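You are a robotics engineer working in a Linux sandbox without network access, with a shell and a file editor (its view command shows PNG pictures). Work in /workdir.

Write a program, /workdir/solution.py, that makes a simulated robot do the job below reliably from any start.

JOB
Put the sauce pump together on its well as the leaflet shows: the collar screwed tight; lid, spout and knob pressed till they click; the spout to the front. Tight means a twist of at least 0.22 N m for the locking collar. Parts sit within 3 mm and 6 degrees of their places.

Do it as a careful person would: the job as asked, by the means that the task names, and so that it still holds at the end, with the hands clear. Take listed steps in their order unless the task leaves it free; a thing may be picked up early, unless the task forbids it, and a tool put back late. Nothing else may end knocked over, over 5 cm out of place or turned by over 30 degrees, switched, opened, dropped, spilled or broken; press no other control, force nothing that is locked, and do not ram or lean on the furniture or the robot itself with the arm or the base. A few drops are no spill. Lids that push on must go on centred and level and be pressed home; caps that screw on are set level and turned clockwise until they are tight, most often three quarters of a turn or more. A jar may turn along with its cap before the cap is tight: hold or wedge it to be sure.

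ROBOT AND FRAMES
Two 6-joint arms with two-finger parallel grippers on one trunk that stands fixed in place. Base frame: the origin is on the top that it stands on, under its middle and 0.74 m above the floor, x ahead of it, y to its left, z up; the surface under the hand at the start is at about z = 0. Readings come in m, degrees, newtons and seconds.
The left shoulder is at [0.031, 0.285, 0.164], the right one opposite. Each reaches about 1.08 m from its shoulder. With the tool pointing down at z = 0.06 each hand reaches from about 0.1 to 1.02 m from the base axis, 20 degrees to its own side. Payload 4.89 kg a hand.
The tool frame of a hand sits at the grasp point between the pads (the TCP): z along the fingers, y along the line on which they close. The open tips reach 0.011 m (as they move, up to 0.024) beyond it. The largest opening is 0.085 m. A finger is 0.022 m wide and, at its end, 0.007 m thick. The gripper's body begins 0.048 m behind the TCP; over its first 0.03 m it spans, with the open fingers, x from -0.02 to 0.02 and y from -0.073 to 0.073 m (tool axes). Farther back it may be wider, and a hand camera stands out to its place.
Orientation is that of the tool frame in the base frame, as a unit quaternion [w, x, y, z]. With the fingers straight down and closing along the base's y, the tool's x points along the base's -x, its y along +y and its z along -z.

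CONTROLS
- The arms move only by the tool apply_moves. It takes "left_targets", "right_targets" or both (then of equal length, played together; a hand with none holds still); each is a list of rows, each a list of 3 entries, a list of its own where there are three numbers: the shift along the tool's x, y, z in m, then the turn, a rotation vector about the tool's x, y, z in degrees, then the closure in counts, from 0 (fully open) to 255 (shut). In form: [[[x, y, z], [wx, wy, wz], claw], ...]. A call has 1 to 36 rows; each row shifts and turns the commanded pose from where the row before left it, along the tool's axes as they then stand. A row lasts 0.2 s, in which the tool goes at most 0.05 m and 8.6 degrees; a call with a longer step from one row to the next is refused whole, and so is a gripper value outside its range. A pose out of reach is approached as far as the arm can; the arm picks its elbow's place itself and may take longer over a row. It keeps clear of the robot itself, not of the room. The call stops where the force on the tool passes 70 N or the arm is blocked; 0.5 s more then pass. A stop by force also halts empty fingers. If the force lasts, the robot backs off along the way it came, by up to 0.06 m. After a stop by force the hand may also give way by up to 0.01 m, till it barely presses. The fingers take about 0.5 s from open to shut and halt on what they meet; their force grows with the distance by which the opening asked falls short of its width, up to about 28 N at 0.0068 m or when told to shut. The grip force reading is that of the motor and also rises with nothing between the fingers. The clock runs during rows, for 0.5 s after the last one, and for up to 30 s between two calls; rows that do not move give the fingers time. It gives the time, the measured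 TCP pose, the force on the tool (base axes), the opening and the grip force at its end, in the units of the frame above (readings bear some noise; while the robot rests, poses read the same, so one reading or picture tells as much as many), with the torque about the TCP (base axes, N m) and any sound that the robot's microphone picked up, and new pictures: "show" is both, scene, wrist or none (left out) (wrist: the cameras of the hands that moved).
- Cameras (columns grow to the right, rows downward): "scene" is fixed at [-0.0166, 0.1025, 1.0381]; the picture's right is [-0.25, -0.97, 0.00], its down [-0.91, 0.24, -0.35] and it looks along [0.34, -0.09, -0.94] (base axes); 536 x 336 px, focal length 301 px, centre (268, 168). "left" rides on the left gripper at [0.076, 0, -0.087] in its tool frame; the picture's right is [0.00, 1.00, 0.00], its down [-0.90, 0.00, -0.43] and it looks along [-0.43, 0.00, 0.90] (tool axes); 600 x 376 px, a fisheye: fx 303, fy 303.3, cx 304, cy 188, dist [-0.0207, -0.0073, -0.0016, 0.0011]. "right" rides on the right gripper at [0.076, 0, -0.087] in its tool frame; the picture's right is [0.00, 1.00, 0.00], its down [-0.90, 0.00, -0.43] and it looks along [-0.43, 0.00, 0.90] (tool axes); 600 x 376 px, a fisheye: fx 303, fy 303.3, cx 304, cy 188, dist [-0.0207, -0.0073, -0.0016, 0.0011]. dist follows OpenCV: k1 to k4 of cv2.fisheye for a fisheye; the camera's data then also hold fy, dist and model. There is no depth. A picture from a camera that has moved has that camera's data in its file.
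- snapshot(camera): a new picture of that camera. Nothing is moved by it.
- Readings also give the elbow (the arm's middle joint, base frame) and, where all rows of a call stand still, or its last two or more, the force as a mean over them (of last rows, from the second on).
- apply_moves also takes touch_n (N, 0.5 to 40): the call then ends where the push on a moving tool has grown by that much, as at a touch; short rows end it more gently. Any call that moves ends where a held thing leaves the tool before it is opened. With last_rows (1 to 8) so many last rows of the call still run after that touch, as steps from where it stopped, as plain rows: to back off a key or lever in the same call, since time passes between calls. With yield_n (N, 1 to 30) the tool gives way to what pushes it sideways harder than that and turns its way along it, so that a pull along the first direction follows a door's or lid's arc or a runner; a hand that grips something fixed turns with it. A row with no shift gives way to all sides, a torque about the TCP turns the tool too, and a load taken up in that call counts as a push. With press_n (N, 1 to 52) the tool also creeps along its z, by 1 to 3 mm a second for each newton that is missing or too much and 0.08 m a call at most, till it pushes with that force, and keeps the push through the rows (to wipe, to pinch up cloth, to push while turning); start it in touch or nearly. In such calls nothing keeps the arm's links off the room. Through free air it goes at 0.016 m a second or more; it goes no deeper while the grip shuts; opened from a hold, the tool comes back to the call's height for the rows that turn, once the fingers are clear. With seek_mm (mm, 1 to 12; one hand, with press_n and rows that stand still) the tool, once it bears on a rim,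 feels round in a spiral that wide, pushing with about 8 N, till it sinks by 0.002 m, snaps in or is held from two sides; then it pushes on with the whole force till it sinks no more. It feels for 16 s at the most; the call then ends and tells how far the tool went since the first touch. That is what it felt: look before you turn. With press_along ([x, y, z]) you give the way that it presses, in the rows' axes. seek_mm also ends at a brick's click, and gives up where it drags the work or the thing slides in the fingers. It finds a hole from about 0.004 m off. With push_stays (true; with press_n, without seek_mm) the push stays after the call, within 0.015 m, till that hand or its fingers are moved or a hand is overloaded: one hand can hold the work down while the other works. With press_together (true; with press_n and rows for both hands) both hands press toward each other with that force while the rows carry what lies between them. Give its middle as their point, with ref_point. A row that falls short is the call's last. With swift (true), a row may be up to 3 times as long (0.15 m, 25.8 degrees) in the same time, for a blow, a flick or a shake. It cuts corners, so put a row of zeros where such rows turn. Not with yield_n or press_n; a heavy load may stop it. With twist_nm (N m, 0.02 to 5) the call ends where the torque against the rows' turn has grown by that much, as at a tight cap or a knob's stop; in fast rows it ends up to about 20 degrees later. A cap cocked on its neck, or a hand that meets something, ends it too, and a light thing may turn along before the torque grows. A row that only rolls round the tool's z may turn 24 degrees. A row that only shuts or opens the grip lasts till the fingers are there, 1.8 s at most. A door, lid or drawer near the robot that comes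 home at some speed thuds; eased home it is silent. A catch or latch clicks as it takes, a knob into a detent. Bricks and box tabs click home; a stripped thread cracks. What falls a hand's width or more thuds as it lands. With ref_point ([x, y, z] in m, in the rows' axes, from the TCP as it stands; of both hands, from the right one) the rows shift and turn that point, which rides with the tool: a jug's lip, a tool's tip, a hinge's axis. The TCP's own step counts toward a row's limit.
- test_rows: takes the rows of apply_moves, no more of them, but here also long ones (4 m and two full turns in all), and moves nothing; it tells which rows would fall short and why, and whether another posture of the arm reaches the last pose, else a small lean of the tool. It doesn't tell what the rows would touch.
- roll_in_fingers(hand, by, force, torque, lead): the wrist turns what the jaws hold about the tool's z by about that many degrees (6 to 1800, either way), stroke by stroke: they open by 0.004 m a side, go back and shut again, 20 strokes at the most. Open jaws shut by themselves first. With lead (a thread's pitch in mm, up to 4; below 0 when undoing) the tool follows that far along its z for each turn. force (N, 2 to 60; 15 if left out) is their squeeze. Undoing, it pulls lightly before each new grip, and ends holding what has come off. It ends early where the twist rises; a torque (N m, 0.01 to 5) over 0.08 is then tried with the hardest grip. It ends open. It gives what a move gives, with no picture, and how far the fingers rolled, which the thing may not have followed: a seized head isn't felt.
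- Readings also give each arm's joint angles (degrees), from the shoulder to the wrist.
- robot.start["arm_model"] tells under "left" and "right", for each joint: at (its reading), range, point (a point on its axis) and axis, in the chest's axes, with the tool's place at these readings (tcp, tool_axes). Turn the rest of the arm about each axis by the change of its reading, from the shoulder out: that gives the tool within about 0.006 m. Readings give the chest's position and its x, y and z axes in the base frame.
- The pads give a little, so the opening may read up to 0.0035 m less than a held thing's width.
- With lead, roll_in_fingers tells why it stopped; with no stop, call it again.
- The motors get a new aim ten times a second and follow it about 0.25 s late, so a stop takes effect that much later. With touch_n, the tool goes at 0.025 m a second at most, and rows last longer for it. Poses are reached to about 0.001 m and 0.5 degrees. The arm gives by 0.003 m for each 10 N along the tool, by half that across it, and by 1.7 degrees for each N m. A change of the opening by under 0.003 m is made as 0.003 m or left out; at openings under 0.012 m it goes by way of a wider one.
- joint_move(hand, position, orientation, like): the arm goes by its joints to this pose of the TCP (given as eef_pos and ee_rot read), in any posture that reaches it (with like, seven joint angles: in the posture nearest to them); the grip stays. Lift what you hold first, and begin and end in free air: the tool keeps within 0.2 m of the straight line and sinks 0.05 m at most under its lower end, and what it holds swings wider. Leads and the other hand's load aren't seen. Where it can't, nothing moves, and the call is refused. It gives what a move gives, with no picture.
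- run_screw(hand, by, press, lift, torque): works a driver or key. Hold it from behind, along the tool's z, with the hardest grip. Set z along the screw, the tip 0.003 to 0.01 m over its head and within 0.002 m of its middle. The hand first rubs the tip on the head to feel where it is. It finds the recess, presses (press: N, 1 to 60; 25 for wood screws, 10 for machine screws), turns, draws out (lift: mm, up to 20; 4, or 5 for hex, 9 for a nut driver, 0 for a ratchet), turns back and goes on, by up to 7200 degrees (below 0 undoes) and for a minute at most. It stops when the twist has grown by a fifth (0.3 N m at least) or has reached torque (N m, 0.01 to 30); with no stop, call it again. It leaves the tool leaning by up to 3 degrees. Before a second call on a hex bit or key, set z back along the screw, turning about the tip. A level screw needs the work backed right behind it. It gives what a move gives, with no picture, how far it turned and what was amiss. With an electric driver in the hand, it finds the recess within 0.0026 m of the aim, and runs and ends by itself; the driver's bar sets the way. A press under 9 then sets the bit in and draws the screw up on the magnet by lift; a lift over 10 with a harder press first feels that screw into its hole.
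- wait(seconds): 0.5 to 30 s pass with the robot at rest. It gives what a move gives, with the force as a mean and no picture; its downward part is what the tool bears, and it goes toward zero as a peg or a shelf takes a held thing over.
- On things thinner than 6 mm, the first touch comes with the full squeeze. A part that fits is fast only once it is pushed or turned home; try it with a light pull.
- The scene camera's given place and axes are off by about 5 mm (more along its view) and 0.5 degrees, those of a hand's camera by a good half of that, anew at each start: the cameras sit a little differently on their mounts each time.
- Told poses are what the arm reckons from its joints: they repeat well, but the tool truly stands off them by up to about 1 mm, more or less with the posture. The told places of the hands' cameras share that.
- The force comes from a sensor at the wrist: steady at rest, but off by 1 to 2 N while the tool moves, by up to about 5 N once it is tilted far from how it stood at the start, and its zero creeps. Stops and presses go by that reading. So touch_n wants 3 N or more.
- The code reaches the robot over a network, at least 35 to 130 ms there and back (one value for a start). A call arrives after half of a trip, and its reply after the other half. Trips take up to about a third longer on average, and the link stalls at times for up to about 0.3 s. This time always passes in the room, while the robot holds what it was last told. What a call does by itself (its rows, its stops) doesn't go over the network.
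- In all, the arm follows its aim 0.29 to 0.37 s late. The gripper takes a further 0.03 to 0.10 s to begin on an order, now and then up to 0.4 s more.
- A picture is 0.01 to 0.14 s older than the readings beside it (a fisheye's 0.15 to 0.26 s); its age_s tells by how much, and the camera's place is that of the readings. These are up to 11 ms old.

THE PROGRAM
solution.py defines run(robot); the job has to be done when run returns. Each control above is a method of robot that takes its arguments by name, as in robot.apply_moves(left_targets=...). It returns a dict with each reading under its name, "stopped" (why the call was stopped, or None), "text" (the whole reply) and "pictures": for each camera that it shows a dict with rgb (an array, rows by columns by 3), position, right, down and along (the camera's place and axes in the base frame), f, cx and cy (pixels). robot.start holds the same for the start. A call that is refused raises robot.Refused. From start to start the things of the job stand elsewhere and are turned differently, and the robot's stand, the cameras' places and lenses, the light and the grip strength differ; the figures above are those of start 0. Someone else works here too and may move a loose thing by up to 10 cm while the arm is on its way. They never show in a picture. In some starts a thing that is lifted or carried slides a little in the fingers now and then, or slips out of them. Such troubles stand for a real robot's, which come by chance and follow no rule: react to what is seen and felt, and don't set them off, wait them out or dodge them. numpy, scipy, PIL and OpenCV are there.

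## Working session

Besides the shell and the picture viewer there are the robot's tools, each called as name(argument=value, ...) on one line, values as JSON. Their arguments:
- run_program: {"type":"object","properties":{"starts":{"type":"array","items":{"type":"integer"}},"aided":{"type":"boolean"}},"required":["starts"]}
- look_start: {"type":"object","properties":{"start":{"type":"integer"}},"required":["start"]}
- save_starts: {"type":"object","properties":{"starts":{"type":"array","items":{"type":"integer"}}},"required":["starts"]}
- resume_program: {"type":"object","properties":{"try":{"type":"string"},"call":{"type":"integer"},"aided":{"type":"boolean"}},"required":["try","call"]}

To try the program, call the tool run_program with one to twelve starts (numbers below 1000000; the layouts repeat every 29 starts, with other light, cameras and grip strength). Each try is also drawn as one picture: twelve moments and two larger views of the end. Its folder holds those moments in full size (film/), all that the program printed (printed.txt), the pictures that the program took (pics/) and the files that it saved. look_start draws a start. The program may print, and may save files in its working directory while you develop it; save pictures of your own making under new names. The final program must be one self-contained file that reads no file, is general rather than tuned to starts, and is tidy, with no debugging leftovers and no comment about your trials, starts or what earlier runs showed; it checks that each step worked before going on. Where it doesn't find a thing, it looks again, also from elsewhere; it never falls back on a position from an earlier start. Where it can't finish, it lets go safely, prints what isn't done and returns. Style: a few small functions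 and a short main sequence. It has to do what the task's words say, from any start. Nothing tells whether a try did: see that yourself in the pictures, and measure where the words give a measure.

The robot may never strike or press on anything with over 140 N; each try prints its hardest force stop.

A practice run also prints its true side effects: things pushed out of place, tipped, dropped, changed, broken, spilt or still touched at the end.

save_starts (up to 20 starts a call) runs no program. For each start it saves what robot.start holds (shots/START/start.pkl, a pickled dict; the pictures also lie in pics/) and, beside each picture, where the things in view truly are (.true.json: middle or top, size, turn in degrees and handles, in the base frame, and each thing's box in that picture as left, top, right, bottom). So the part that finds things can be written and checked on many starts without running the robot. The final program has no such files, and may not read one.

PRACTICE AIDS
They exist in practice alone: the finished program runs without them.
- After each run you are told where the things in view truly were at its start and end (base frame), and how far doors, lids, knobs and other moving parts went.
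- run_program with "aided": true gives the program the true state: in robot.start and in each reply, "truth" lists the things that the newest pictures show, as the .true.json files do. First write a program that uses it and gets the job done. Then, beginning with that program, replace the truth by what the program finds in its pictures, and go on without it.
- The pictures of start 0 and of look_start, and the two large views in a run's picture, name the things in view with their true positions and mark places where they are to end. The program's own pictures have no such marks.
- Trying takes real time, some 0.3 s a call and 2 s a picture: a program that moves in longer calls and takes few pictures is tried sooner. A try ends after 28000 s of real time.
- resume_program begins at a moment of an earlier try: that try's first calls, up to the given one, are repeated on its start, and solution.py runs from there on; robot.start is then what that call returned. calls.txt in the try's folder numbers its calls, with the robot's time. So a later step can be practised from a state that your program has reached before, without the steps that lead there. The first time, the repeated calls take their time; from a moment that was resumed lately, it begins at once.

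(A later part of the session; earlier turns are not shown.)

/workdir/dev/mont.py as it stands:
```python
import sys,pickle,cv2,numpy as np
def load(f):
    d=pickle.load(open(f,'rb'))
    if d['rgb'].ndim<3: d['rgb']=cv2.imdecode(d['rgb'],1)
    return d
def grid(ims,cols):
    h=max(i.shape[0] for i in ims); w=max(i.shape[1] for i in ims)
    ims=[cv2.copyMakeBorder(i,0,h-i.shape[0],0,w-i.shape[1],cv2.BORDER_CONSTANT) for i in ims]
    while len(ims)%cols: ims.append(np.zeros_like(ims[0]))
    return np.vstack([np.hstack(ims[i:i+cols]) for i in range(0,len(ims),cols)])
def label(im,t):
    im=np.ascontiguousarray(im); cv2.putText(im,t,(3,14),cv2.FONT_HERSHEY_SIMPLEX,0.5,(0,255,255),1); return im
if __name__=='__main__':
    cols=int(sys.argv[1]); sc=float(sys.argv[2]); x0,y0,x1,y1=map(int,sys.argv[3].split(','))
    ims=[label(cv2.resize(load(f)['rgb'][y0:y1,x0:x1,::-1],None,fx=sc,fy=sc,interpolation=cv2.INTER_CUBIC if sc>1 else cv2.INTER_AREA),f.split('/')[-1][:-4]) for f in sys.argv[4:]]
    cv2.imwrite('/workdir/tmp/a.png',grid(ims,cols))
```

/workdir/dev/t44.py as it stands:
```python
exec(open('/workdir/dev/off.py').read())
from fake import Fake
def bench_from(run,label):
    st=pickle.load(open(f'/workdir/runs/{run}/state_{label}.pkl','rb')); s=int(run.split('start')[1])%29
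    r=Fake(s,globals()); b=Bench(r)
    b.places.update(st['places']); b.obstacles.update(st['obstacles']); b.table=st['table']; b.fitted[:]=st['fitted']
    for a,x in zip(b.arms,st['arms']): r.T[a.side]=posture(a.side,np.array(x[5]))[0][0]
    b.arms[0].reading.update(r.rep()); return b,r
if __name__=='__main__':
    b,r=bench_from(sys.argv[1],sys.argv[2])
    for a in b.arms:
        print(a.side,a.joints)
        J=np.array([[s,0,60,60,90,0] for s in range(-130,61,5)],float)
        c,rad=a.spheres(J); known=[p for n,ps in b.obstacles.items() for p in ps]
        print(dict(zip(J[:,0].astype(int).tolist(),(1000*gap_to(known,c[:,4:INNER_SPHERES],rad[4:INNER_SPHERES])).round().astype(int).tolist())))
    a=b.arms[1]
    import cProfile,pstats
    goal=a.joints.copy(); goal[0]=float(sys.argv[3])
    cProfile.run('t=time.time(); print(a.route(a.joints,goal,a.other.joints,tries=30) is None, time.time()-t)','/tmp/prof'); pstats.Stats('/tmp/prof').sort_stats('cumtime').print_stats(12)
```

resume_program(try="044_start141", call=33, aided=true)

```text
start 141: the program crashed; ended at 211 s after 35 calls; force stops 0; side effects: none; picture: runs/047_start141/film.png
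truly, at the start (base frame, m): pump barrel middle [0.342, 0.242, 0.048], turned 162.0 degrees; valve ball middle [0.357, 0.048, 0.008], turned -51.0 degrees; pump spring middle [0.381, 0.42, 0.011], turned -10.0 degrees; pump plunger middle [0.336, 0.524, 0.061], turned -100.0 degrees; portion ring middle [0.319, 0.149, 0.016], turned -46.0 degrees; well lid middle [0.425, -0.145, 0.017], turned -121.0 degrees; locking collar middle [0.213, 0.064, 0.013], turned 111.0 degrees; spout head middle [0.108, 0.053, 0.01], turned 64.0 degrees; pump knob middle [0.05, -0.185, 0.013], turned 117.0 degrees; leaflet middle [0.555, 0.227, 0.133], turned -91.0 degrees; drying board middle [0.253, -0.11, 0.011], turned -90.0 degrees; drying board middle [0.32, 0.436, 0.012], turned -100.0 degrees
truly, at the end (base frame, m): pump barrel middle [0.342, 0.242, 0.048], turned 162.0 degrees; pump spring middle [0.381, 0.42, 0.011], turned -10.0 degrees; pump plunger middle [0.336, 0.524, 0.061], turned -100.0 degrees; portion ring middle [0.289, 0.153, 0.016], turned -46.0 degrees; well lid middle [0.425, -0.145, 0.017], turned -121.0 degrees; locking collar middle [0.213, 0.064, 0.013], turned 111.0 degrees; spout head middle [0.106, 0.054, 0.01], turned 61.0 degrees; pump knob middle [0.05, -0.185, 0.013], turned 117.0 degrees; drying board middle [0.253, -0.11, 0.011], turned -90.0 degrees; drying board middle [0.32, 0.436, 0.012], turned -100.0 degrees
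ring way [-0.882   0.4712 -0.    ]
   TRUE [319. 149.  16.] t0 y-46.0 foot 0.008 -> TRUE [289. 153.  16.] t0 y-46.0 foot 0.008
spout way [0.9659 0.2588 0.    ]
   TRUE [108.  53.  10.] t90 y64.0 foot -0.01 -> TRUE [106.  54.  10.] t90 y61.0 foot -0.01
T#68 neither hand can get near the knob
Traceback (most recent call last):
  File "solution.py", line 1798, in run
    locate(bench, name); a = true_of(name); p = KINDS[name].centre(bench.places[name])
    ~~~~~~^^^^^^^^^^^^^
  File "solution.py", line 1738, in outer
    r = inner(*a, **k)
  File "solution.py", line 1105, in locate
    raise Trouble(f"neither hand can get near the {name}")
<run_path>.Trouble: neither hand can get near the knob
```

```bash
cd /workdir && cat runs/047_start141/log.txt | cut -c1-220 | tail -60; cat src/70_look.py
```

```text
  141 > locate see_ring
  149   #34 l {'left_': 17} c 0 tcp [339.2 163.1 127.2] F [ 0.2 -0.4  0. ] Tz 0.01 o 85.0 q6 49.8 | 
  151   view v001_see_ring left
  158   #36 l {'left_': 20} c 0 tcp [305.  172.3 127.8] F [ 0.3  0.  -0.3] Tz 0.0 o 85.0 q6 140.8 | 
  160   view v002_see_ring left
  160 search ring 2 0.81 [318.3 149.   15.9] t0.0 y-1 TRUE [319. 149.  16.] t0 y-46.0 foot 0.008
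  160 > drag_clear drag_ring
  162   #38 l {'left_': 5} c 0 tcp [316.5 149.6 157.2] F [-0.1  0.  -0.4] Tz -0.01 o 85.0 q6 162.2 | 
  164   #39 l {'left_': 3} c 255 tcp [316.5 149.6 157.2] F [ 0.   0.  -0.5] Tz -0.02 o 0.0 q6 162.1 | 
  169   #40 l {'left_': 23, 'touch': 6} c 255 tcp [317.4 149.4  56. ] F [-0.3 -0.4 -0.1] Tz 0.02 o 0.0 q6 162.1 | 
  176   #41 l {'left_': 14, 'touch': 3} c 255 tcp [317.6 149.2  48.2] F [ 0.1 -0.7  0.2] Tz 0.02 o 0.0 q6 162.1 | stopped in row 9 (left hand): the force on the tool changed by as much as was asked; the commanded pose no
  188   #42 l {'left_': 23, 'press': 4} c 255 tcp [295.5 151.9  48.7] F [ 1.4 -0.4  3. ] Tz 0.01 o 0.0 q6 158.9 | 
  193   #43 l {'left_': 8} c 255 tcp [294.8 153.   56.9] F [ 0.  -0.4 -0.1] Tz -0.01 o 0.0 q6 158.8 | 
  196   #44 l {'left_': 10} c 255 tcp [295.4 153.  166.7] F [-0.4 -0.3 -0.3] Tz -0.01 o 0.0 q6 158.8 | 
  198   #45 l {'left_': 3} c 0 tcp [295.3 153.  166.6] F [-0.2 -0.6 -0.1] Tz -0.01 o 85.0 q6 158.8 | 
  198 > locate see_ring
  199   #46 l {'left_': 5} c 0 tcp [299.3 167.6 127.7] F [-0.1 -0.8 -0.1] Tz 0.02 o 85.0 q6 157.3 | 
  201   view v003_see_ring left
  210   #48 l {'left_': 22} c 0 tcp [341.8 162.5 128.1] F [-0.1 -0.2 -0.2] Tz 0.01 o 85.0 q6 50.0 | 
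  212   view v004_see_ring left
  212 search ring 2 0.8 [289.9 152.4  16.9] t0.0 y-1 TRUE [289. 153.  16.] t0 y-46.0 foot 0.008
  212 > locate see_spout
  218   #50 l {'left_': 13} c 0 tcp [130.3  53.9 112.6] F [ 0.1 -0.4 -0.2] Tz 0.01 o 85.0 q6 57.5 | 
  220   view v005_see_spout left
  233   #52 l {'left_': 35} c 0 tcp [130.7  58.8 112.3] F [-0.2 -0.9 -0.1] Tz -0.04 o 85.0 q6 -124.4 | 
  235   view v006_see_spout left
  236 search spout 2 0.63 [108.3  52.5   8.4] t90.0 y63 TRUE [108.  53.  10.] t90 y64.0 foot -0.01
  236 > drag_clear drag_spout
  250   #54 l {'left_': 36} c 0 tcp [ 98.8  23.5 163.7] F [-0.1 -0.6  0. ] Tz -0.05 o 85.0 q6 75.9 | 
  254   #55 l {'left_': 7} c 0 tcp [ 94.   19.3 157.8] F [ 0.2 -0.3  0.2] Tz -0.02 o 85.0 q6 105.1 | 
  257   #56 l {'left_': 3} c 255 tcp [ 94.   19.3 157.7] F [ 0.4 -0.2  0.3] Tz -0.02 o 0.0 q6 105.1 | 
  267   #57 l {'left_': 23, 'touch': 6} c 255 tcp [94.9 19.7 56.3] F [ 0.  -0.9  0.4] Tz -0.05 o 0.0 q6 105.3 | 
  272   #58 l {'left_': 15, 'touch': 3} c 255 tcp [95.1 19.7 51.7] F [ 0.2 -0.8  1.5] Tz -0.05 o 0.0 q6 105.3 | stopped in row 8 (left hand): the force on the tool changed by as much as was asked; the commanded pose now 
  285   #59 l {'left_': 23, 'press': 4} c 255 tcp [115.   24.9  46.7] F [-0.1 -0.6  0.1] Tz 0.01 o 0.0 q6 115.3 | 
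  290   #60 l {'left_': 8} c 255 tcp [114.9  25.   56.1] F [ 0.5 -0.6 -0.3] Tz -0.01 o 0.0 q6 115.2 | 
  295   #61 l {'left_': 10} c 255 tcp [115.7  25.3 166.7] F [-0.1 -0.4 -0.5] Tz -0.01 o 0.0 q6 115.1 | 
  297   #62 l {'left_': 3} c 0 tcp [115.7  25.2 166.6] F [-0.1 -0.6 -0.3] Tz -0.02 o 85.0 q6 115.1 | 
  297 > locate see_spout
  301   #63 l {'left_': 4} c 0 tcp [119.8  72.7 111.1] F [-0.3 -0.8  0. ] Tz 0.0 o 85.0 q6 117.6 | 
  302   view v007_see_spout left
  317   #65 r {'right': 10} c 0 tcp [ 274.2 -524.   584.3] F [-0.6 -0.5  0.3] Tz -0.01 o 85.0 q6 -121.8 | 
  328   #66 l {'left_': 36} c 0 tcp [125.1  57.8 121.7] F [ 0.  -0.8 -0.5] Tz -0.01 o 85.0 q6 -15.0 | 
  331   #67 l {'left_': 5} c 0 tcp [ 97.   71.3 112.1] F [ 0.  -0.6 -0.1] Tz -0.01 o 85.0 q6 1.7 | 
  332   view v008_see_spout left
  334 search spout 2 0.63 [106.1  53.7   8.8] t90.0 y61 TRUE [106.  54.  10.] t90 y61.0 foot -0.01
  334 > locate see_knob
  416 TROUBLE locate neither hand can get near the knob


# ---------------------------------------------------------------- looking round

TABLE_CELLS = grid((0, -0.72), (0.55, 0.73), 0.04).reshape(-1, 3) + 0.01 * Z


class Bench:
    """The two arms, and what is known of the things before them."""

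    def __init__(self, robot):
        reading = dict(robot.start)
        self.obstacles, self.places, self.table = {"table": [block(shift(z=-1), 3, 3, 1)]}, {}, None
        self.arms = left, right = [Arm(robot, side, reading, self.obstacles) for side in SIDES]
        left.other, right.other = right, left
        self.need, self.fitted = np.ones(len(TABLE_CELLS)), []

    def note(self, name, place):
        shape = KINDS[name].shape
        solids = WELL_WALLS + shape[1:] if name == "well" else shape + BOARD_PEGS * (name in BOARDS)
        self.places[name], self.obstacles[name] = place, [solid.obstacle(place) for solid in solids]

    def forget(self, name):
        self.places.pop(name, None)
        self.obstacles.pop(name, None)
        self.fitted = [other for other in self.fitted if other != name]

    def lose(self, name, point):
        """A part is missing, most likely near this point: all of the table needs looking at again."""
        self.forget(name)
        self.need = 0.1 + np.exp(-(length((TABLE_CELLS - point)[:, :2]) / 0.17) ** 2)

    def view(self, arm, picture=None):
        self.need *= 1 - 0.65 * sight(arm, arm.joints, TABLE_CELLS)
        return View(arm, picture or arm.call("snapshot", camera=arm.side)["pictures"][arm.side])


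def on_well(bench, height):
    return bench.places["well"] @ shift(z=height)


def framing(arm, joints, points):
    """For rows of joint angles, how well (0 to 1) each of the points lies in the camera's picture."""
    cameras = posture(arm.side, joints)[0] @ CAMERA
    away = points - cameras[:, None, :3, 3]
    local = away @ cameras[:, :3, :3]
    across, down = np.moveaxis(unit(local[..., :2]), -1, 0) * np.degrees(np.arccos(unit(local)[..., 2]))
    good = (np.abs(across) < 49) & (down > -33) & (down < np.where(np.abs(across) < 12, 25, 6))
    return good * (unit(away)[..., 2] < -0.4) * np.clip((0.75 - length(away)) / 0.3, 0, 1)


def sight(arm, joints, points):
    """Like framing for one row, but 0 for points that the arms, the mast or the well hide."""
    tools, links = posture(arm.side, joints)
    eye, framed = (tools[0] @ CAMERA)[:3, 3], framing(arm, joints, points)[0]
    good, (others, radii) = framed > 0, arm.other.spheres(arm.other.joints, load=False)
    radii = 1.1 * np.r_[LINK_RADII[:OUTER_SPHERES], radii].clip(0, 0.072)
    good[good] = ~shaded(eye, points[good], np.vstack([links[0, :OUTER_SPHERES], others[0]]), radii)
    rays = points[good, None] + unit(eye - points[good])[:, None] * np.arange(0.02, 0.25, 0.012)[:, None]
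    good[good] = np.min([distance_to(part, rays).min(-1) for part in MAST[:3] + arm.obstacles.get("well", [])], 0) > 0.004
    return good * framed


def lookouts(arm, need, keep_swing):
    """Joint angles of free, high poses from which the camera looks down on what is in need of a picture."""
    rng = np.random.default_rng()
    places, yaws, leans = (rng.uniform(low, high, (5000 if keep_swing else 600, np.size(low)))
                           for low, high in (((0.08, -0.7, 0.22), (0.6, 0.7, 0.38)), (-180, 180), (170, 200)))
    tools = np.tile(np.eye(4), (len(places), 1, 1))
    tools[:, :3] = np.dstack([Rotation.from_euler("ZY", np.c_[yaws, leans], degrees=True).as_matrix(), places])
    joints = joints_for(arm.side, tools)
    joints = joints[np.abs(joints[:, 0] - arm.joints[0]) < (8 if keep_swing else 360)]
    joints[:, 0] = arm.joints[0] if keep_swing else joints[:, 0]
    joints = joints[np.minimum(arm.clearance(joints), arm.gap_to_other(joints, arm.other.joints)) > 0.012]
    return joints[np.argsort(-framing(arm, joints, TABLE_CELLS) @ need)[:50]]


def look_round(bench, arms, count, interest=1.0, keep_swing=False):
    """Take up to count pictures, each of as much as can be of the table's parts that are in need of one."""
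    views = []
    for _ in range(count):
        need = bench.need * interest
        options = [(sight(arm, joints, TABLE_CELLS) @ need * (1 - effort(arm, joints) / 6), arm, joints)
                   for arm in arms for joints in lookouts(arm, need, keep_swing)]
        for _, arm, joints in sorted(options, key=lambda option: -option[0]):
            path = arm.route(arm.joints, joints, arm.other.joints)
            if path is not None and not (keep_swing and np.ptp(path[:, 0]) > 2):
                arm.run_path(path)
                views.append(bench.view(arm))
                break
    return views


def effort(arm, joints):
    """How far the arm has to go to reach these joint angles; about 1 for a move across the table."""
    return np.abs((joints - arm.joints) / (100, 150, 150, 300, 300, 300)).sum(-1)


def look_at(bench, arms, point, distance, slants):
    """Take pictures of a point from nearby, one for each slant and each from another side, as far as can be."""
    views, around = [], point + 0.015 * np.array([0 * X, X, Y, -X, -Y])
    for slant in slants:
        taken, options = [unit(view.camera[:2, 3] - point[:2]) for view in views], []
        for arm, farther, steeper in itertools.product(arms, (0, 0.04, 0.09, 0.16), (0, 12, -12, 24)):
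            tools = (shift(*point) @ YAWS @ DOWN @ turn(Y, steeper - slant) @ shift(z=-distance - farther)
                     @ turn(Y, 16) @ shift(*-CAMERA[:3, 3]))
            joints = joints_for(arm.side, tools)
            crowded = ~(arm.gap_to_other(joints, arm.other.joints) > 0.01)
            sameness = np.max([-YAWS[:, :2, 0] @ way for way in taken] + [np.zeros(len(YAWS))], 0)
            costs = effort(arm, joints) + 25 * farther + abs(steeper) / 15 + 4 * sameness + crowded
            free = (arm.clearance(joints) > 0.008) & ~(crowded & bool(arm.other.part))
            options += [(cost, arm, tool, there) for cost, tool, there in zip(costs[free], tools[free], joints[free])]
        options = [(cost - 8 * (sight(arm, there, around) > 0) @ (0.6, 0.1, 0.1, 0.1, 0.1), arm, tool)
                   for cost, arm, tool, there in sorted(options, key=lambda option: option[0])[:200]]
        for _, arm, tool in sorted(options, key=lambda option: option[0])[:6]:
            if arm.travel(tool):
                views.append(bench.view(arm))
                break
    return views


def measure_table(bench, views):
    """Note how far the table has been seen to reach, and keep the arms from the walls behind it and to its left."""
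    cells = grid((-0.2, -1.1), (0.9, 1.1), 0.015).reshape(-1, 3)
    beige = cells[evidence([(view, view.free) for view in views], "beige", cells) > 0.6]
    bench.table = np.percentile(beige[:, :2], (0.5, 99.5), axis=0)
    back, side = np.maximum(bench.table[1] + (0.01, 0.08), (0.67, 0.62))
    bench.obstacles["walls"] = [block(shift(back + 0.5), 0.5, 2, 2), block(shift(y=side + 0.5), 2, 0.5, 2)]


def find_all(bench, views):
    """Find each thing anew, leaving out what those before it explain. Returns how surely each was found."""
    measure_table(bench, views)
    found, scores = {}, {}
    for name in KINDS:
        place, scores[name] = search(name, views, bench.table, found, bench.table)
        if scores[name] > LIKELY:
            found[name] = place
            bench.note(name, place)
    return scores


def calibrate_arms(bench):
    """Learn from pictures of the well how each camera sits on its hand, and how far the two arms disagree."""
    views, wells = [], []
    for arm in bench.arms:
        own = look_at(bench, [arm], bench.places["well"][:3, 3] + WELL_RIM * Z, 0.2, (12, 40, 20, 40))
        if len(own) < 2:
            raise Trouble(f"the {arm.side} arm cannot look at the well")
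        wells.append(calibrate(KINDS["well"].shape, bench.places["well"], own))
        views += own
    middle = np.mean(wells, 0)[:3, 3] * (1, 1, 0)
    for arm, well in zip(bench.arms, wells):
        arm.offset = shift(*middle - well[:3, 3])
    return views, shift(*middle) @ turn(Z, yaw_of(np.mean(wells, 0)))


def survey(bench, robot):
    """Find everything. The shoulders sweep low over the table, so they stay still until it has been seen round them."""
    views = [bench.view(arm, robot.start["pictures"][arm.side]) for arm in bench.arms]
    bench.obstacles["leaflet"] = [block(shift(0.7, 0, 0.13), 0.25, 0.65, 0.14)]
    measure_table(bench, views)
    for arm in bench.arms:
        near = length((TABLE_CELLS - SHOULDER * MIRROR[arm.side][:3])[:, :2]) < 0.27
        views += look_round(bench, [arm], 2, np.where(near, 1, 0.05), keep_swing=True)
    for _ in range(4):
        if find_all(bench, views)["well"] > SURE:
            break
        views += look_round(bench, bench.arms, 3)
    else:
        raise Trouble("the well was not found")
    close_views, well = calibrate_arms(bench)
    views += close_views + look_round(bench, bench.arms, 4)
    scores = find_all(bench, views)
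    bench.note("well", well)
    for name in STEPS:
        if scores[name] < SURE:
            with contextlib.suppress(Trouble):
                locate(bench, name)


def locate(bench, name):
    """Find exactly where a part is from nearby, looking further afield if it is not where it was last known."""
    kind, views = KINDS[name], []
    for attempt in range(6):
        if name in bench.places:
            centre = kind.centre(bench.places[name])
            close = look_at(bench, bench.arms, centre, 0.16 + kind.size / 3, (12, 12) if inside_well(centre, bench.places) else (15, 40))
            if not close:
                raise Trouble(f"neither hand can get near the {name}")
            reach = 0.02 + kind.size / 2
            place, score = search(name, close, bench.table, bench.places, (centre - reach, centre + reach), may_lean=True)
            if score > SURE:
                bench.note(name, place)
                return close
            bench.forget(name)
            if attempt == 0:
                bench.lose(name, centre)
            views += close
        views = views[-8:] + look_round(bench, bench.arms, 1 + min(attempt, 3))
        place, score = search(name, views, bench.table, bench.places, bench.table, may_lean=attempt > 1)
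        if score > LIKELY:
            bench.note(name, place)
    raise Trouble(f"the {name} was not found")
```

```bash
cd /workdir && cat src/30_rig.py; cat src/20_arm.py
```

```text
class Arm:
    """One arm: its readings, what it holds, and moves that keep clear of the room and of the other arm."""

    def __init__(self, robot, side, reading, obstacles):
        self.robot, self.side, self.reading, self.obstacles = robot, side, reading, obstacles
        self.other, self.claw, self.clicked, self.popped = None, 0, False, False
        self.part, self.held = None, None
        self.mount, self.offset = np.eye(4), np.eye(4)

    def read(self, name):
        return np.array(self.reading[f"{self.side}_{name}"], float)

    @property
    def tool(self):
        return self.offset @ pose(Rotation.from_quat(np.roll(self.read("ee_rot"), -1)).as_matrix(), self.read("eef_pos"))

    @property
    def joints(self):
        return np.delete(self.read("joint angles"), 2)

    @property
    def roll(self):
        """The angle of the last joint about the tool's z."""
        return self.joints[5] * MIRROR[self.side][1]

    @property
    def opening(self):
        return float(np.clip(self.read("opening"), 0, WIDEST))

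    def spheres(self, joints, hand=None, load=True):
        """Centres and radii of all spheres of the arm; hand replaces those of the gripper and its load."""
        if hand is None:
            hand = hand_spheres(self.opening)
            if load and self.part:
                hand = np.vstack([hand, KINDS[self.part].wrapped(self.held)])
        tools, links = posture(self.side, joints)
        return np.concatenate([links, mapped(tools, hand[:, :3])], 1), np.r_[LINK_RADII, hand[:, 3]]

    def clearance(self, joints, hand=None, ignore=(), slim=0.0):
        """For each row of joint angles, the least gap to the room and the arm itself; -1 if out of reach.
        The outer links have to keep 0.02 m over the table. The shoulder and upper arm count as thinner by slim."""
        joints = np.atleast_2d(joints)
        gaps, valid = np.full(len(joints), -1.0), ~np.isnan(joints[:, 0])
        if valid.any():
            centres, radii = self.spheres(joints[valid], hand)
            radii[:INNER_SPHERES] -= slim
            known = [part for name, parts in self.obstacles.items() if name not in ignore for part in parts]
            inner, forearm = slice(INNER_SPHERES), slice(INNER_SPHERES, OUTER_SPHERES - 5)
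            outer, gripper, moving = slice(OUTER_SPHERES, None), slice(len(LINK_RADII), None), slice(LINK_SPHERES[0], None)
            gaps[valid] = np.min([gap_between(centres[:, outer], radii[outer], centres[:, inner], radii[inner]),
                                  gap_between(centres[:, gripper], radii[gripper], centres[:, forearm], radii[forearm]),
                                  gap_to([*MAST, FEET[self.other.side], *known], centres[:, moving], radii[moving]),
                                  (centres[..., 2] - radii)[:, INNER_SPHERES:len(LINK_RADII)].min(1) - 0.02], 0)
        return gaps

    def gap_to_other(self, joints, other_joints):
        return gap_between(*self.spheres(joints), *self.other.spheres(other_joints)) - 0.012

    def detours(self, start, goal, tries):
        """Ways (rows of joint angles) from start to goal: the straight one, higher ones, then some by chance."""
        def raised(joints, height):
            tool = posture(self.side, joints)[0][0]
            return joints_for(self.side, shift(z=max(height - tool[2, 3], 0.03)) @ tool)

        rng, options = np.random.default_rng(0), [[]]
        for height in (0.2, 0.28, 0.36, 0.46):
            options += [[raised(start, height)], [raised(goal, height)], [raised(start, height), raised(goal, height)]]
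        for _ in range(tries):
            middle = np.clip((start + goal) / 2 + rng.normal(size=6) * (30, 20, 25, 20, 10, 40), *JOINT_RANGE)
            options += [[middle], [raised(start, 0.3), middle, raised(goal, 0.3)]]
        for corners in ([start, *vias, goal] for vias in options if not np.isnan(vias).any()):
            yield np.vstack([np.linspace(a, b, 2 + int(np.abs((b - a) / (1.5, 1.5, 2, 3, 3, 6)).max()))
                             for a, b in zip(corners, corners[1:])])

    def grade(self, path, other_joints):
        """0 if a way is blocked, else up to 4 for keeping high and having room to spare. The inner links need the least room."""
        gaps = np.minimum(self.clearance(path, slim=0.0045), self.gap_to_other(path, other_joints))
        hand = self.spheres(path)[0][:, len(LINK_RADII):]
        lows, away = hand[..., 2].min(1), hand.mean(1)[:, None] - hand.mean(1)[[0, -1]]
        needed = (gaps[[0, -1]] - 0.002 + 0.1 * length(away)).min(1)
        high = (lows > np.minimum((lows[[0, -1]] - 0.02 + 1.5 * length(away[..., :2])).min(1), 0.125)).all()
        return (gaps >= np.minimum(needed, 0.006)).all() * (1 + 2 * high + (gaps >= np.minimum(needed, 0.018)).all())

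    def route(self, start, goal, other_joints, tries=0):
        """Joint angles along the best way from start to goal, or None. Each way is first judged by a few of its rows."""
        best, best_grade = None, 0
        for count, path in enumerate(self.detours(start, goal, tries)):
            if best_grade == 4 or (best_grade and count > 12):
                break
            if self.grade(path[np.r_[:len(path):8, -1]], other_joints) > best_grade:
                best_grade, best = max((best_grade, best), (self.grade(path, other_joints), path), key=lambda way: way[0])
        return best

    def call(self, control, **arguments):
        reply = getattr(self.robot, control)(**arguments)
        self.reading.update(reply)
        sounds = reply["text"].partition("heard")[2]
        self.clicked |= "snap" in sounds or "click" in sounds
        self.popped |= "pop" in sounds
        return reply

    def rows(self, rows, **options):
        return self.call("apply_moves", **{f"{self.side}_targets": rows}, **options)

    def still(self, count):
        return [[[0, 0, 0], [0, 0, 0], self.claw]] * count

    def open_to(self, opening):
        self.claw = int(np.clip(255 * (1 - opening / WIDEST), 0, 255))
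        self.rows(self.still(3))

    def follow(self, poses, rest=0, **options):
        """Move through the poses; returns the reply of the last call."""
        poses = [self.tool] + list(poses)
        rows = [[(inverse(a) @ b)[:3, 3].tolist(), rotation_between(a, b).tolist(), self.claw] for a, b in zip(poses, poses[1:])]
        rows += self.still(rest)
        for first in range(0, len(rows), 36):
            reply = self.rows(rows[first:first + 36], **options)
            if reply["stopped"]:
                break
        return reply

    def glide(self, goal, step=0.015, **options):
        """Move straight to goal."""
        return self.follow(line(self.tool, goal, step), rest=2, **options)

    def rise(self, height, step=0.015, **options):
        """Move straight up, or down if height is below 0."""
        return self.glide(shift(z=height) @ self.tool, step, **options)

    def roll_to(self, angle, lead=0.0, **options):
        """Turn the hand about its own axis, going along it by lead for each full turn."""
        by = angle - self.roll
        count = 1 + int(abs(by) / (8 if lead else 15))
        return self.rows([[[0, 0, lead * by / count / 360], [0, 0, by / count], self.claw]] * count + self.still(2), **options)

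    def run_path(self, path, goal=None):
        tools = list(posture(self.side, path)[0])
        poses = [self.tool]
        for tool, after in zip(tools[1:-1], tools[2:]):
            if len(line(poses[-1], after)) > 1:
                poses += line(poses[-1], tool)
        poses += line(poses[-1], tools[-1] if goal is None else goal)
        reply = self.follow(poses[1:], rest=2)
        if reply["stopped"] or length(self.tool[:3, 3] - poses[-1][:3, 3]) > 0.01:
            raise Trouble(f"the {self.side} arm did not get through: {reply['stopped']}")

    def parks(self):
        """Free postures in which the empty arm may wait, the nearest first."""
        parks = PARKS + (0, 0, 0, 0, 0, self.joints[5])
        parks = parks[(np.minimum(self.clearance(parks), self.gap_to_other(parks, self.other.joints)) > 0.008) & (self.part is None)]
        return list(parks[np.argsort(np.abs(parks - self.joints) @ (3, 1, 1, 0, 0, 0))])

    def make_room(self):
        """Go and wait elsewhere if the arm stands where something is going to be."""
        if self.clearance(self.joints)[0] < 0.004:
            for park in self.parks():
                path = self.route(self.joints, park, self.other.joints)
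                if path is not None:
                    return self.run_path(path)

    def way_to(self, goal, then=()):
        """The paths of the other arm (None if it may stay) and of this one to goal, with room for the poses in then."""
        wanted = joints_for(self.side, [goal, *then])
        if np.isnan(wanted[0, 0]):
            return None
        wanted, here = wanted[~np.isnan(wanted[:, 0])], self.other.joints
        stands = (there for there in [here, *self.other.parks()] if self.gap_to_other(wanted, there).min() > 0.008)
        for attempt, there in enumerate(itertools.islice(stands, 7)):
            aside = None if there is here else self.other.route(here, there, self.joints, tries=10)
            path = self.route(self.joints, wanted[0], there, tries=10 + 10 * attempt) if there is here or aside is not None else None
            if path is not None:
                return aside, path
        return None

    def travel(self, goal, then=()):
        """Go to goal, the other arm making room first if need be. False if there is no free way."""
        way = self.way_to(goal, then)
        if way is None:
            return False
        if way[0] is not None:
            self.other.run_path(way[0])
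        self.run_path(way[1], goal)
        return True


# ---------------------------------------------------------------- the arms and what they must keep clear of

MIRROR = {"right": np.ones(4), "left": np.array([1.0, -1, 1, 1])}
SHOULDER = np.array([0.06, -0.42, 0.164])
UPPER_ARM, FOREARM, WRIST_SIDE, WRIST_LINK, HAND = 0.425, 0.392, 0.134, 0.1, 0.242
JOINT_RANGE = np.array([[-165, -90, 10, -60, 14, -168], [165, 105, 160, 268, 166, 168]])
WIDEST, ROOMY = 0.085, 0.025


def joints_for(side, tools):
    """Joint angles (degrees) for tool poses, NaN where they are out of reach. The left arm mirrors the right."""
    tools = np.asarray(tools) * np.outer(MIRROR[side], MIRROR[side])
    tool_x, tool_z = tools[..., :3, 0], tools[..., :3, 2]
    wrist = tools[..., :3, 3] - HAND * tool_z - SHOULDER
    with np.errstate(invalid="ignore", divide="ignore"):
        swing = np.arctan2(wrist[..., 1], wrist[..., 0]) - np.arcsin(WRIST_SIDE / length(wrist[..., :2]))
        ahead = np.stack([np.cos(swing), np.sin(swing), 0 * swing], -1)
        aside = np.cross(Z, ahead)
        link = unit(np.cross(tool_z, aside))
        forward, upward = dot(wrist - WRIST_LINK * link, ahead), (wrist - WRIST_LINK * link)[..., 2]
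        elbow = np.arccos((forward ** 2 + upward ** 2 - UPPER_ARM ** 2 - FOREARM ** 2) / (2 * UPPER_ARM * FOREARM))
        lift = np.arctan2(forward, upward) - np.arctan2(FOREARM * np.sin(elbow), UPPER_ARM + FOREARM * np.cos(elbow))
        pitch = lift + elbow + np.arctan2(link[..., 2], dot(link, ahead))
        roll = np.arctan2(dot(np.cross(-link, tool_x), tool_z), dot(-link, tool_x))
        angles = np.degrees(np.stack([swing, lift, elbow, pitch, np.arccos(dot(tool_z, aside)), roll], -1))
        within = ((angles >= JOINT_RANGE[0]) & (angles <= JOINT_RANGE[1])).all(-1, keepdims=True)
    return np.where(within, angles, np.nan)


def posture(side, joints):
    """Tool poses and the centres of the spheres that wrap the arm's links, for rows of joint angles."""
    swing, lift, elbow, pitch, bend, roll = np.radians(np.atleast_2d(joints)).T[..., None]
    ahead = np.cos(swing) * X + np.sin(swing) * Y
    aside = np.cross(Z, ahead)
    upper, fore, link = (np.sin(a) * ahead + np.cos(a) * Z for a in (lift, lift + elbow, lift + elbow - pitch + np.pi / 2))
    tool_z = np.cos(bend) * aside + np.sin(bend) * np.cross(aside, link)
    tool_x = -np.cos(roll) * link - np.sin(roll) * np.cross(tool_z, link)
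    base = SHOULDER + 0 * ahead
    knee = base + UPPER_ARM * upper
    first = knee + FOREARM * fore
    second = first + WRIST_SIDE * aside
    third = second + WRIST_LINK * link
    ends = [(base - 0.12 * Z, base + 0.02 * Z), (base, base + 0.16 * aside), (base + 0.138 * aside, knee + 0.138 * aside),
            (knee + 0.16 * aside, knee), (knee, first), (first - 0.015 * aside, second),
            (second - 0.02 * link, third), (third - 0.02 * tool_z, third + 0.11 * tool_z)]
    centres = np.concatenate([np.linspace(a, b, count, axis=1) for (a, b), count in zip(ends, LINK_SPHERES)], 1)
    tools = np.tile(np.eye(4), (len(base), 1, 1))
    tools[:, :3] = np.stack([tool_x, np.cross(tool_z, tool_x), tool_z, third + HAND * tool_z], -1)
    return tools * np.outer(MIRROR[side], MIRROR[side]), centres * MIRROR[side][:3]


LINK_SPHERES = (4, 6, 11, 5, 10, 5, 4, 5)
LINK_RADII = np.repeat((0.072, 0.066, 0.086, 0.07, 0.056, 0.05, 0.05, 0.046), LINK_SPHERES)
INNER_SPHERES, OUTER_SPHERES = sum(LINK_SPHERES[:3]), sum(LINK_SPHERES[:6])


def tip_reach(opening):
    """How far the finger tips stand out beyond the TCP."""
    return np.sqrt(0.0575 ** 2 - (opening / 2 - 0.0057) ** 2) - 0.033


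def hand_spheres(opening):
    """Spheres (x, y, z, radius in the tool frame) that wrap the fingers, their links, the palm and, last, what is bolted on."""
    half, tip = opening / 2, tip_reach(opening)
    crank = np.radians(33) - np.arcsin((half - 0.0057) / 0.0575)
    knuckle = (0.0306 + 0.032 * np.cos(crank), 0.032 * np.sin(crank) - 0.083)
    chains = [((half + 0.0035, tip - 0.0035), (half + 0.0035, tip - 0.0035), 1, 0.0035, (-0.008, 0, 0.008)),
              ((half + 0.0068, tip - 0.012), (half + 0.0068, tip - 0.034), 4, 0.0068, (-0.0055, 0.0055)),
              ((half + 0.009, tip - 0.043), (0.018, -0.06), 3, 0.008, (-0.01, 0.01)),
              ((half + 0.026, tip - 0.0485), knuckle, 8, 0.006, (-0.0095, 0.0095)),
              ((0.007, -0.066), (0.028, -0.082), 2, 0.018, (0,))]
    gripper = [(x, side * y, z, radius) for first, last, count, radius, offsets in chains
               for y, z in np.linspace(first, last, count) for x in offsets for side in (1, -1)]
    return np.array(gripper + [(0, 0, -0.1, 0.03), (0.083, 0, -0.1, 0.025), (0.052, 0, -0.116, 0.016), (-0.043, 0, -0.099, 0.02)])


def block(frame, half_x, half_y, half_z, corner=0.0):
    """An obstacle: a box round the frame's origin, its upright edges rounded by corner."""
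    return inverse(frame), np.array([half_x - corner, half_y - corner]), half_z, corner


def distance_to(obstacle, points):
    to_local, half, half_z, corner = obstacle
    local = np.abs(points @ to_local[:3, :3].T + to_local[:3, 3])
    flat = local[..., :2] - half
    both = np.stack([length(np.maximum(flat, 0)) + np.minimum(flat.max(-1), 0) - corner, local[..., 2] - half_z], -1)
    return length(np.maximum(both, 0)) + np.minimum(both.max(-1), 0)


def gap_to(obstacles, centres, radii):
    """For each row of spheres, the least gap to the obstacles, or ROOMY if that is less."""
    gaps, middle = np.full(len(centres), ROOMY), centres.mean(0)
    reach = length(centres - middle).max(0) + radii + ROOMY
    for obstacle in obstacles:
        near = distance_to(obstacle, middle) < reach
        if near.any():
            gaps = np.minimum(gaps, (distance_to(obstacle, centres[:, near]) - radii[near]).min(-1))
    return gaps


def gap_between(centres, radii, other_centres, other_radii):
    square = dot(centres, centres)[..., None] + dot(other_centres, other_centres)[..., None, :]
    square = square - 2 * centres @ np.swapaxes(other_centres, -1, -2)
    return (np.sqrt(np.maximum(square, 0)) - radii[:, None] - other_radii).min((-1, -2))


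MAST = [block(shift(z=0.05), 0.055, 0.055, 0.06, 0.055), block(shift(-0.035, 0, 0.12), 0.1, 0.028, 0.025),
        block(shift(-0.078, 0, 0.46) @ turn(Y, -13), 0.035, 0.035, 0.37, 0.035), block(shift(-0.12, 0, 0.89), 0.09, 0.1, 0.1)]
FEET = {side: block(shift(*SHOULDER * MIRROR[side][:3] - 0.04 * Z), 0.08, 0.08, 0.13, 0.08) for side in SIDES}
PARKS = np.array([[swing, lift, elbow, lift + elbow, 90, 0] for swing in range(-90, 61, 15)
                  for lift, elbow in ((-15, 100), (-25, 70), (-45, 115), (15, 65))])
```

```bash
cd /workdir && ls runs/047_start141/ | head -40; cat dev/t65.py; cat dev/off.py; cat dev/fake.py; cat dev/rec.py
```

```text
calls.txt
film
film.png
log.txt
pics
printed.txt
solution.py
v001_see_ring.pkl
v002_see_ring.pkl
v003_see_ring.pkl
v004_see_ring.pkl
v005_see_spout.pkl
v006_see_spout.pkl
v007_see_spout.pkl
v008_see_spout.pkl
exec(open('/workdir/dev/t44.py').read().split("if __name__")[0])
import glob
_wd=way_down; LOG=[]
def way_down(*a):
    h=_wd(*a); LOG.append(h); return h
for run in sys.argv[1:]:
    b,r=bench_from(run,'survey'); out=[]
    for name in STEPS:
        if name not in b.places: out.append(name+':none'); continue
        LOG.clear(); t=time.time()
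        inw=inside_well(KINDS[name].centre(b.places[name]),b.places)
        targets=free_places(b,name) if inw else on_well(b,STEPS[name].brought)@(YAWS[::6] if name=='lid' else YAWS)
        p=plan_grip(b,name,targets,0.11 if inw else 0.055)
        if p is None or LOG[0]!=0.055 or inw: out.append(f"{name}{'(in)' if inw else ''}:{None if p is None else (round(180-tilt_of(p[1])),float(p[3]))} zeros {sum(h==0 for h in LOG)}/{len(LOG)} {time.time()-t:.0f}s")
        if not inw: b.forget(name)
    print(run,int(run.split('start')[1])%29,out,flush=True)
# offline helpers: exec the sources, load recorded views
import sys,glob,pickle,time,json
sys.path.insert(0,'/workdir/dev')
from mont import load,label
from mont import grid as tile
for _f in sorted(glob.glob('/workdir/src/[0-9]*.py')): exec(compile(open(_f).read(),_f,'exec'))
np.set_printoptions(precision=4, suppress=True, linewidth=170)
def load_views(files,use_mount=False):
    reading,ob={}, {}
    L,R=(Arm(None,s,reading,ob) for s in SIDES); L.other,R.other=R,L
    A={'left':L,'right':R}; out=[]
    for f in files:
        d=load(f); reading.update(d['state'])
        if use_mount: A[d['hand']].mount=d['mount']; A[d['hand']].offset=d.get('offset',np.eye(4))
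        v=View(A[d['hand']],d); v.name=f.split('/')[-1][:-4]; v.state=d['state']; v.d=d; v.tool=A[d['hand']].tool; out.append(v)
    return out
def draw(view,items,centre=None,half=60,sc=4,screens=()):
    im=view.picture['rgb'][:,:,::-1]
    if centre is None: x0,y0,sc=0,0,sc; crop=im
    else:
        c=view.project(np.array(centre)[None])[0]; x0,y0=int(c[0]-half),int(c[1]-half)
        crop=cv2.getRectSubPix(np.ascontiguousarray(im),(2*half,2*half),(x0+half-.5,y0+half-.5))
    out=cv2.resize(crop,None,fx=sc,fy=sc,interpolation=cv2.INTER_CUBIC)
    for shape,T in items:
        for p in Edges(shape,T,view,screens).spots:
            q=(p-(x0,y0)+.5)*sc-.5
            if sc>1.5: cv2.circle(out,(int(q[0]*16),int(q[1]*16)),14,(0,255,0),-1,cv2.LINE_AA,4)
            elif 0<=q[1]<out.shape[0]-1 and 0<=q[0]<out.shape[1]-1: out[int(q[1]+.5),int(q[0]+.5)]=(0,255,0)
    return label(out,view.name)
def save(ims,cols,f='a'): cv2.imwrite(f'/workdir/tmp/{f}.png',tile(ims,cols))
def start_truth(s):
    T={}
    for k in (s%29,s%29+29):
        for f in glob.glob(f'/workdir/shots/{k}/pics/*.true.json'):
            for o in json.load(open(f))['things']: T[o['name'].split()[-1]]=o
    return T
def run_truth(d):
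    """name -> truth of the first picture that lists it"""
    T=dict(start_truth(int(d.split('start')[1]))); T.pop('board',0); B=[]
    for f in sorted(glob.glob(d+'/v*.pkl'))[::-1]:
        for o in load(f).get('truth') or []:
            n=o['name'].split()[-1]
            if n=='board': n='rack' if o['size'][2]>0.0225 or o['centre'][2]>0.0115 else 'board'
            T[n]=o
    T['spout']=T.pop('head'); return T
SURVEYS=sorted(glob.glob('/workdir/runs/02[12]_*')+glob.glob('/workdir/runs/007*'),key=lambda d:int(d.split('start')[1]))
SHAPES={n:k.shape for n,k in KINDS.items()}
def true_middle(T,name):
    if name in BOARDS: return None
    return np.array(T[name]['centre']) if name in T else None
import pickle,sys,os,runpy,numpy as np
from scipy.spatial.transform import Rotation
class Fake:
    class Refused(Exception): pass
    def __init__(s,start,G):
        s.G=G; s.start=pickle.load(open(f'/workdir/shots/{start}/start.pkl','rb')); s.st=dict(s.start); s.calls=0
        s.T={h:G['pose'](Rotation.from_quat(np.roll(s.st[h+'_ee_rot'],-1)).as_matrix(),s.st[h+'_eef_pos']) for h in('left','right')}
    def rep(s):
        for h,T in s.T.items():
            s.st[h+'_eef_pos']=T[:3,3].tolist(); s.st[h+'_ee_rot']=np.roll(Rotation.from_matrix(T[:3,:3]).as_quat(),1).tolist()
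            q=s.G['joints_for'](h,T)
            assert not np.isnan(q).any()
            s.st[h+'_joint angles']=np.insert(q,2,0).tolist()
        s.calls+=1; s.st['text']=''
        return dict(s.st)
    def apply_moves(s,left_targets=(),right_targets=(),**k):
        for h,rows in(('left',left_targets),('right',right_targets)):
            assert len(rows)<=36
            for d,w,c in rows:
                assert np.linalg.norm(d)<=.05 and (np.linalg.norm(w)<=8.6 or abs(w[0])+abs(w[1])==0)
                s.T[h]=s.T[h]@s.G['shift'](*d)@s.G['turn'](np.array(w),1); s.st['time']+=.2
                s.st[h+'_opening']=.085*(1-c/255)
        s.st['time']+=.5
        return s.rep()
    def wait(s,seconds): return s.rep()
    def snapshot(s,camera):
        r=s.rep(); r['truth']=[]; p=dict(s.start['pictures'][camera]); C=s.T[camera]@s.G['CAMERA']
        p.update(position=C[:3,3],right=C[:3,0],down=C[:3,1],along=C[:3,2]); r['pictures']={camera:p}; return r
if __name__=='__main__':
    for st in sys.argv[1:]:
        d=f'/workdir/tmp/fake_start{st}'; os.makedirs(d,exist_ok=True); os.chdir(d)
        G={}; exec(compile(open('/workdir/solution.py').read(),'/workdir/solution.py','exec'),G)
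        r=Fake(int(st),G); G['run'](r); print('start',st,'time',round(r.st['time']),'calls',r.calls)


import pickle, time
np.set_printoptions(precision=4, suppress=True, linewidth=160)
REC = {"n": 0, "tag": "survey", "truth": None, "t0": time.time(), "calls": 0}
_log = open("log.txt", "w")
def note(*a):
    print(f"{time.time() - REC['t0']:5.0f}", *a, file=_log, flush=True)
def brief(T):
    return "None" if T is None else f"{(T[:3, 3] * 1000).round(1)} t{tilt_of(T):.1f} y{yaw_of(T):.0f}"
def true_of(name):
    for o in REC["truth"] or []:
        if o["name"].split()[-1].replace("head", "spout") == name:
            return f"TRUE {(np.array(o['centre']) * 1000).round()} t{o['tilt']} y{o['yaw']} foot {o['foot_top_z'][0]}"
    return ""
_call = Arm.call
def call(self, control, **k):
    r = _call(self, control, **k)
    if r.get("truth"): REC["truth"] = r["truth"]
    REC["calls"] += 1
    if control != "snapshot":
        extra = [l for l in r['text'].split('\n') if not l.split(":")[0].strip().startswith(("left", "right", "time", "chest", "head pan")) and l.strip()]
        note(f"  #{REC['calls']}", self.side[0], {a[:5]: (len(b) if a.endswith("targets") else np.round(b, 2).tolist()) for a, b in k.items()}, 'c', self.claw, 'tcp', (self.tool[:3, 3] * 1000).round(1), 'F', self.read('force').round(1),
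             'Tz', self.read('torque').round(2)[2], 'o', round(self.opening * 1000, 1), 'q6', self.joints[5], '|', ' / '.join(extra)[:250])
    return r
Arm.call = call
_view = Bench.view
def view(self, arm, picture=None):
    REC["truth"] = None if picture is None else arm.reading.get("truth")
    v = _view(self, arm, picture)
    REC["n"] += 1
    d = dict(v.picture)
    d.update(hand=arm.side, truth=REC["truth"], tag=REC["tag"], mount=arm.mount, offset=arm.offset, places=dict(self.places), table=self.table, fitted=list(self.fitted), calls=REC["calls"],
             holds={a.side: (a.part, a.held) for a in self.arms}, state={k: x for k, x in arm.reading.items() if k.startswith(SIDES) and k not in SIDES or k == "time"})
    d["rgb"] = cv2.imencode(".png", d["rgb"])[1]
    v.name = f"v{REC['n']:03d}_{REC['tag']}"; v.truth = REC["truth"]
    pickle.dump(d, open(v.name + ".pkl", "wb")); note("  view", v.name, arm.side)
    return v
Bench.view = view
def wrap(fname, after=None, tag=None):
    inner = globals()[fname]
    def outer(*a, **k):
        old = REC["tag"]
        if tag: REC["tag"] = tag(*a); note(">", fname, REC["tag"])
        try:
            r = inner(*a, **k)
        except Trouble as t:
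            if not getattr(t, "told", 0): t.told = 1; note("TROUBLE", fname, t); print(f"T#{REC['calls']}", t)
            raise
        finally:
            REC["tag"] = old
        if after: after(r, *a, **k)
        return r
    globals()[fname] = outer
def save_state(bench, label):
    pickle.dump(dict(places=bench.places, obstacles=bench.obstacles, table=bench.table, fitted=bench.fitted, calls=REC["calls"], arms=[(a.mount, a.offset, a.claw, a.part, a.held, a.joints) for a in bench.arms]), open(f"state_{label}.pkl", "wb"))
    import resource; note("STATE", label, "call", REC["calls"], "MB", resource.getrusage(0).ru_maxrss // 1024)
def centre_text(name, T): return "None" if T is None else f"{(KINDS[name].centre(T) * 1000).round(1)} t{tilt_of(T):.1f} y{yaw_of(T):.0f}"
wrap("find_all", lambda r, b, v: note("found", len(v), {k: round(float(x), 2) for k, x in r.items()}))
wrap("search", lambda r, name, views, *a, **k: REC["tag"] != "survey" and note("search", name, len(views), round(float(r[1]), 2), centre_text(name, r[0]), true_of(name)))
wrap("best_fit", lambda r, shape, g, views, *a, **k: REC["tag"] != "survey" and note("best_fit", len(views), brief(g[0]), "->", brief(r[0]), round(r[1], 2), [true_of(n) for n in KINDS if KINDS[n].shape is shape]))
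wrap("survey", lambda r, b, robot: (save_state(b, "survey"), note([(a.mount[:3, 3], a.offset[:3, 3]) for a in b.arms], brief(b.places["well"]))))
wrap("plan_grip", lambda r, b, name, *a: note("plan", name, r and (r[0].side, "hand tilt", round(180 - tilt_of(r[1])), "held", brief(inverse(r[1]) @ b.places[name]), r[2:])))
wrap("still_there", lambda r, b, name, *a: note("still_there", r, true_of(name)))
wrap("locate", tag=lambda b, name: "see_" + name)
wrap("measure_held", tag=lambda b, arm, *a: "held_" + arm.part)
wrap("inspect", tag=lambda b, name: "on_" + name)
wrap("lower", lambda r, arm, tool: note("lower", r, round((arm.tool[2, 3] - tool[2, 3]) * 1000, 1)))
wrap("fit_part", lambda r, b, name: save_state(b, name), tag=lambda b, name: name)
wrap("move_aside", tag=lambda b, name: "aside_" + name)
wrap("screw_collar", lambda r, b: save_state(b, "screwed"), tag=lambda b: "screw")
wrap("press_with_tips", lambda r, b: print("tips"), tag=lambda b: "tips")
wrap("true_up", tag=lambda b: "true")
wrap("aim_spout", tag=lambda b: "aim")
wrap("free_hands")
_clr = Arm.clearance
def clearance(self, *a, **k):
    if time.time() - REC["t0"] > REC.get("limit", 3800): note("WATCHDOG"); raise RuntimeError("watchdog")
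    return _clr(self, *a, **k)
Arm.clearance = clearance
wrap("drag_clear", tag=lambda b, name: "drag_" + name)
wrap("check_ball", tag=lambda b: "peek_ball")
```

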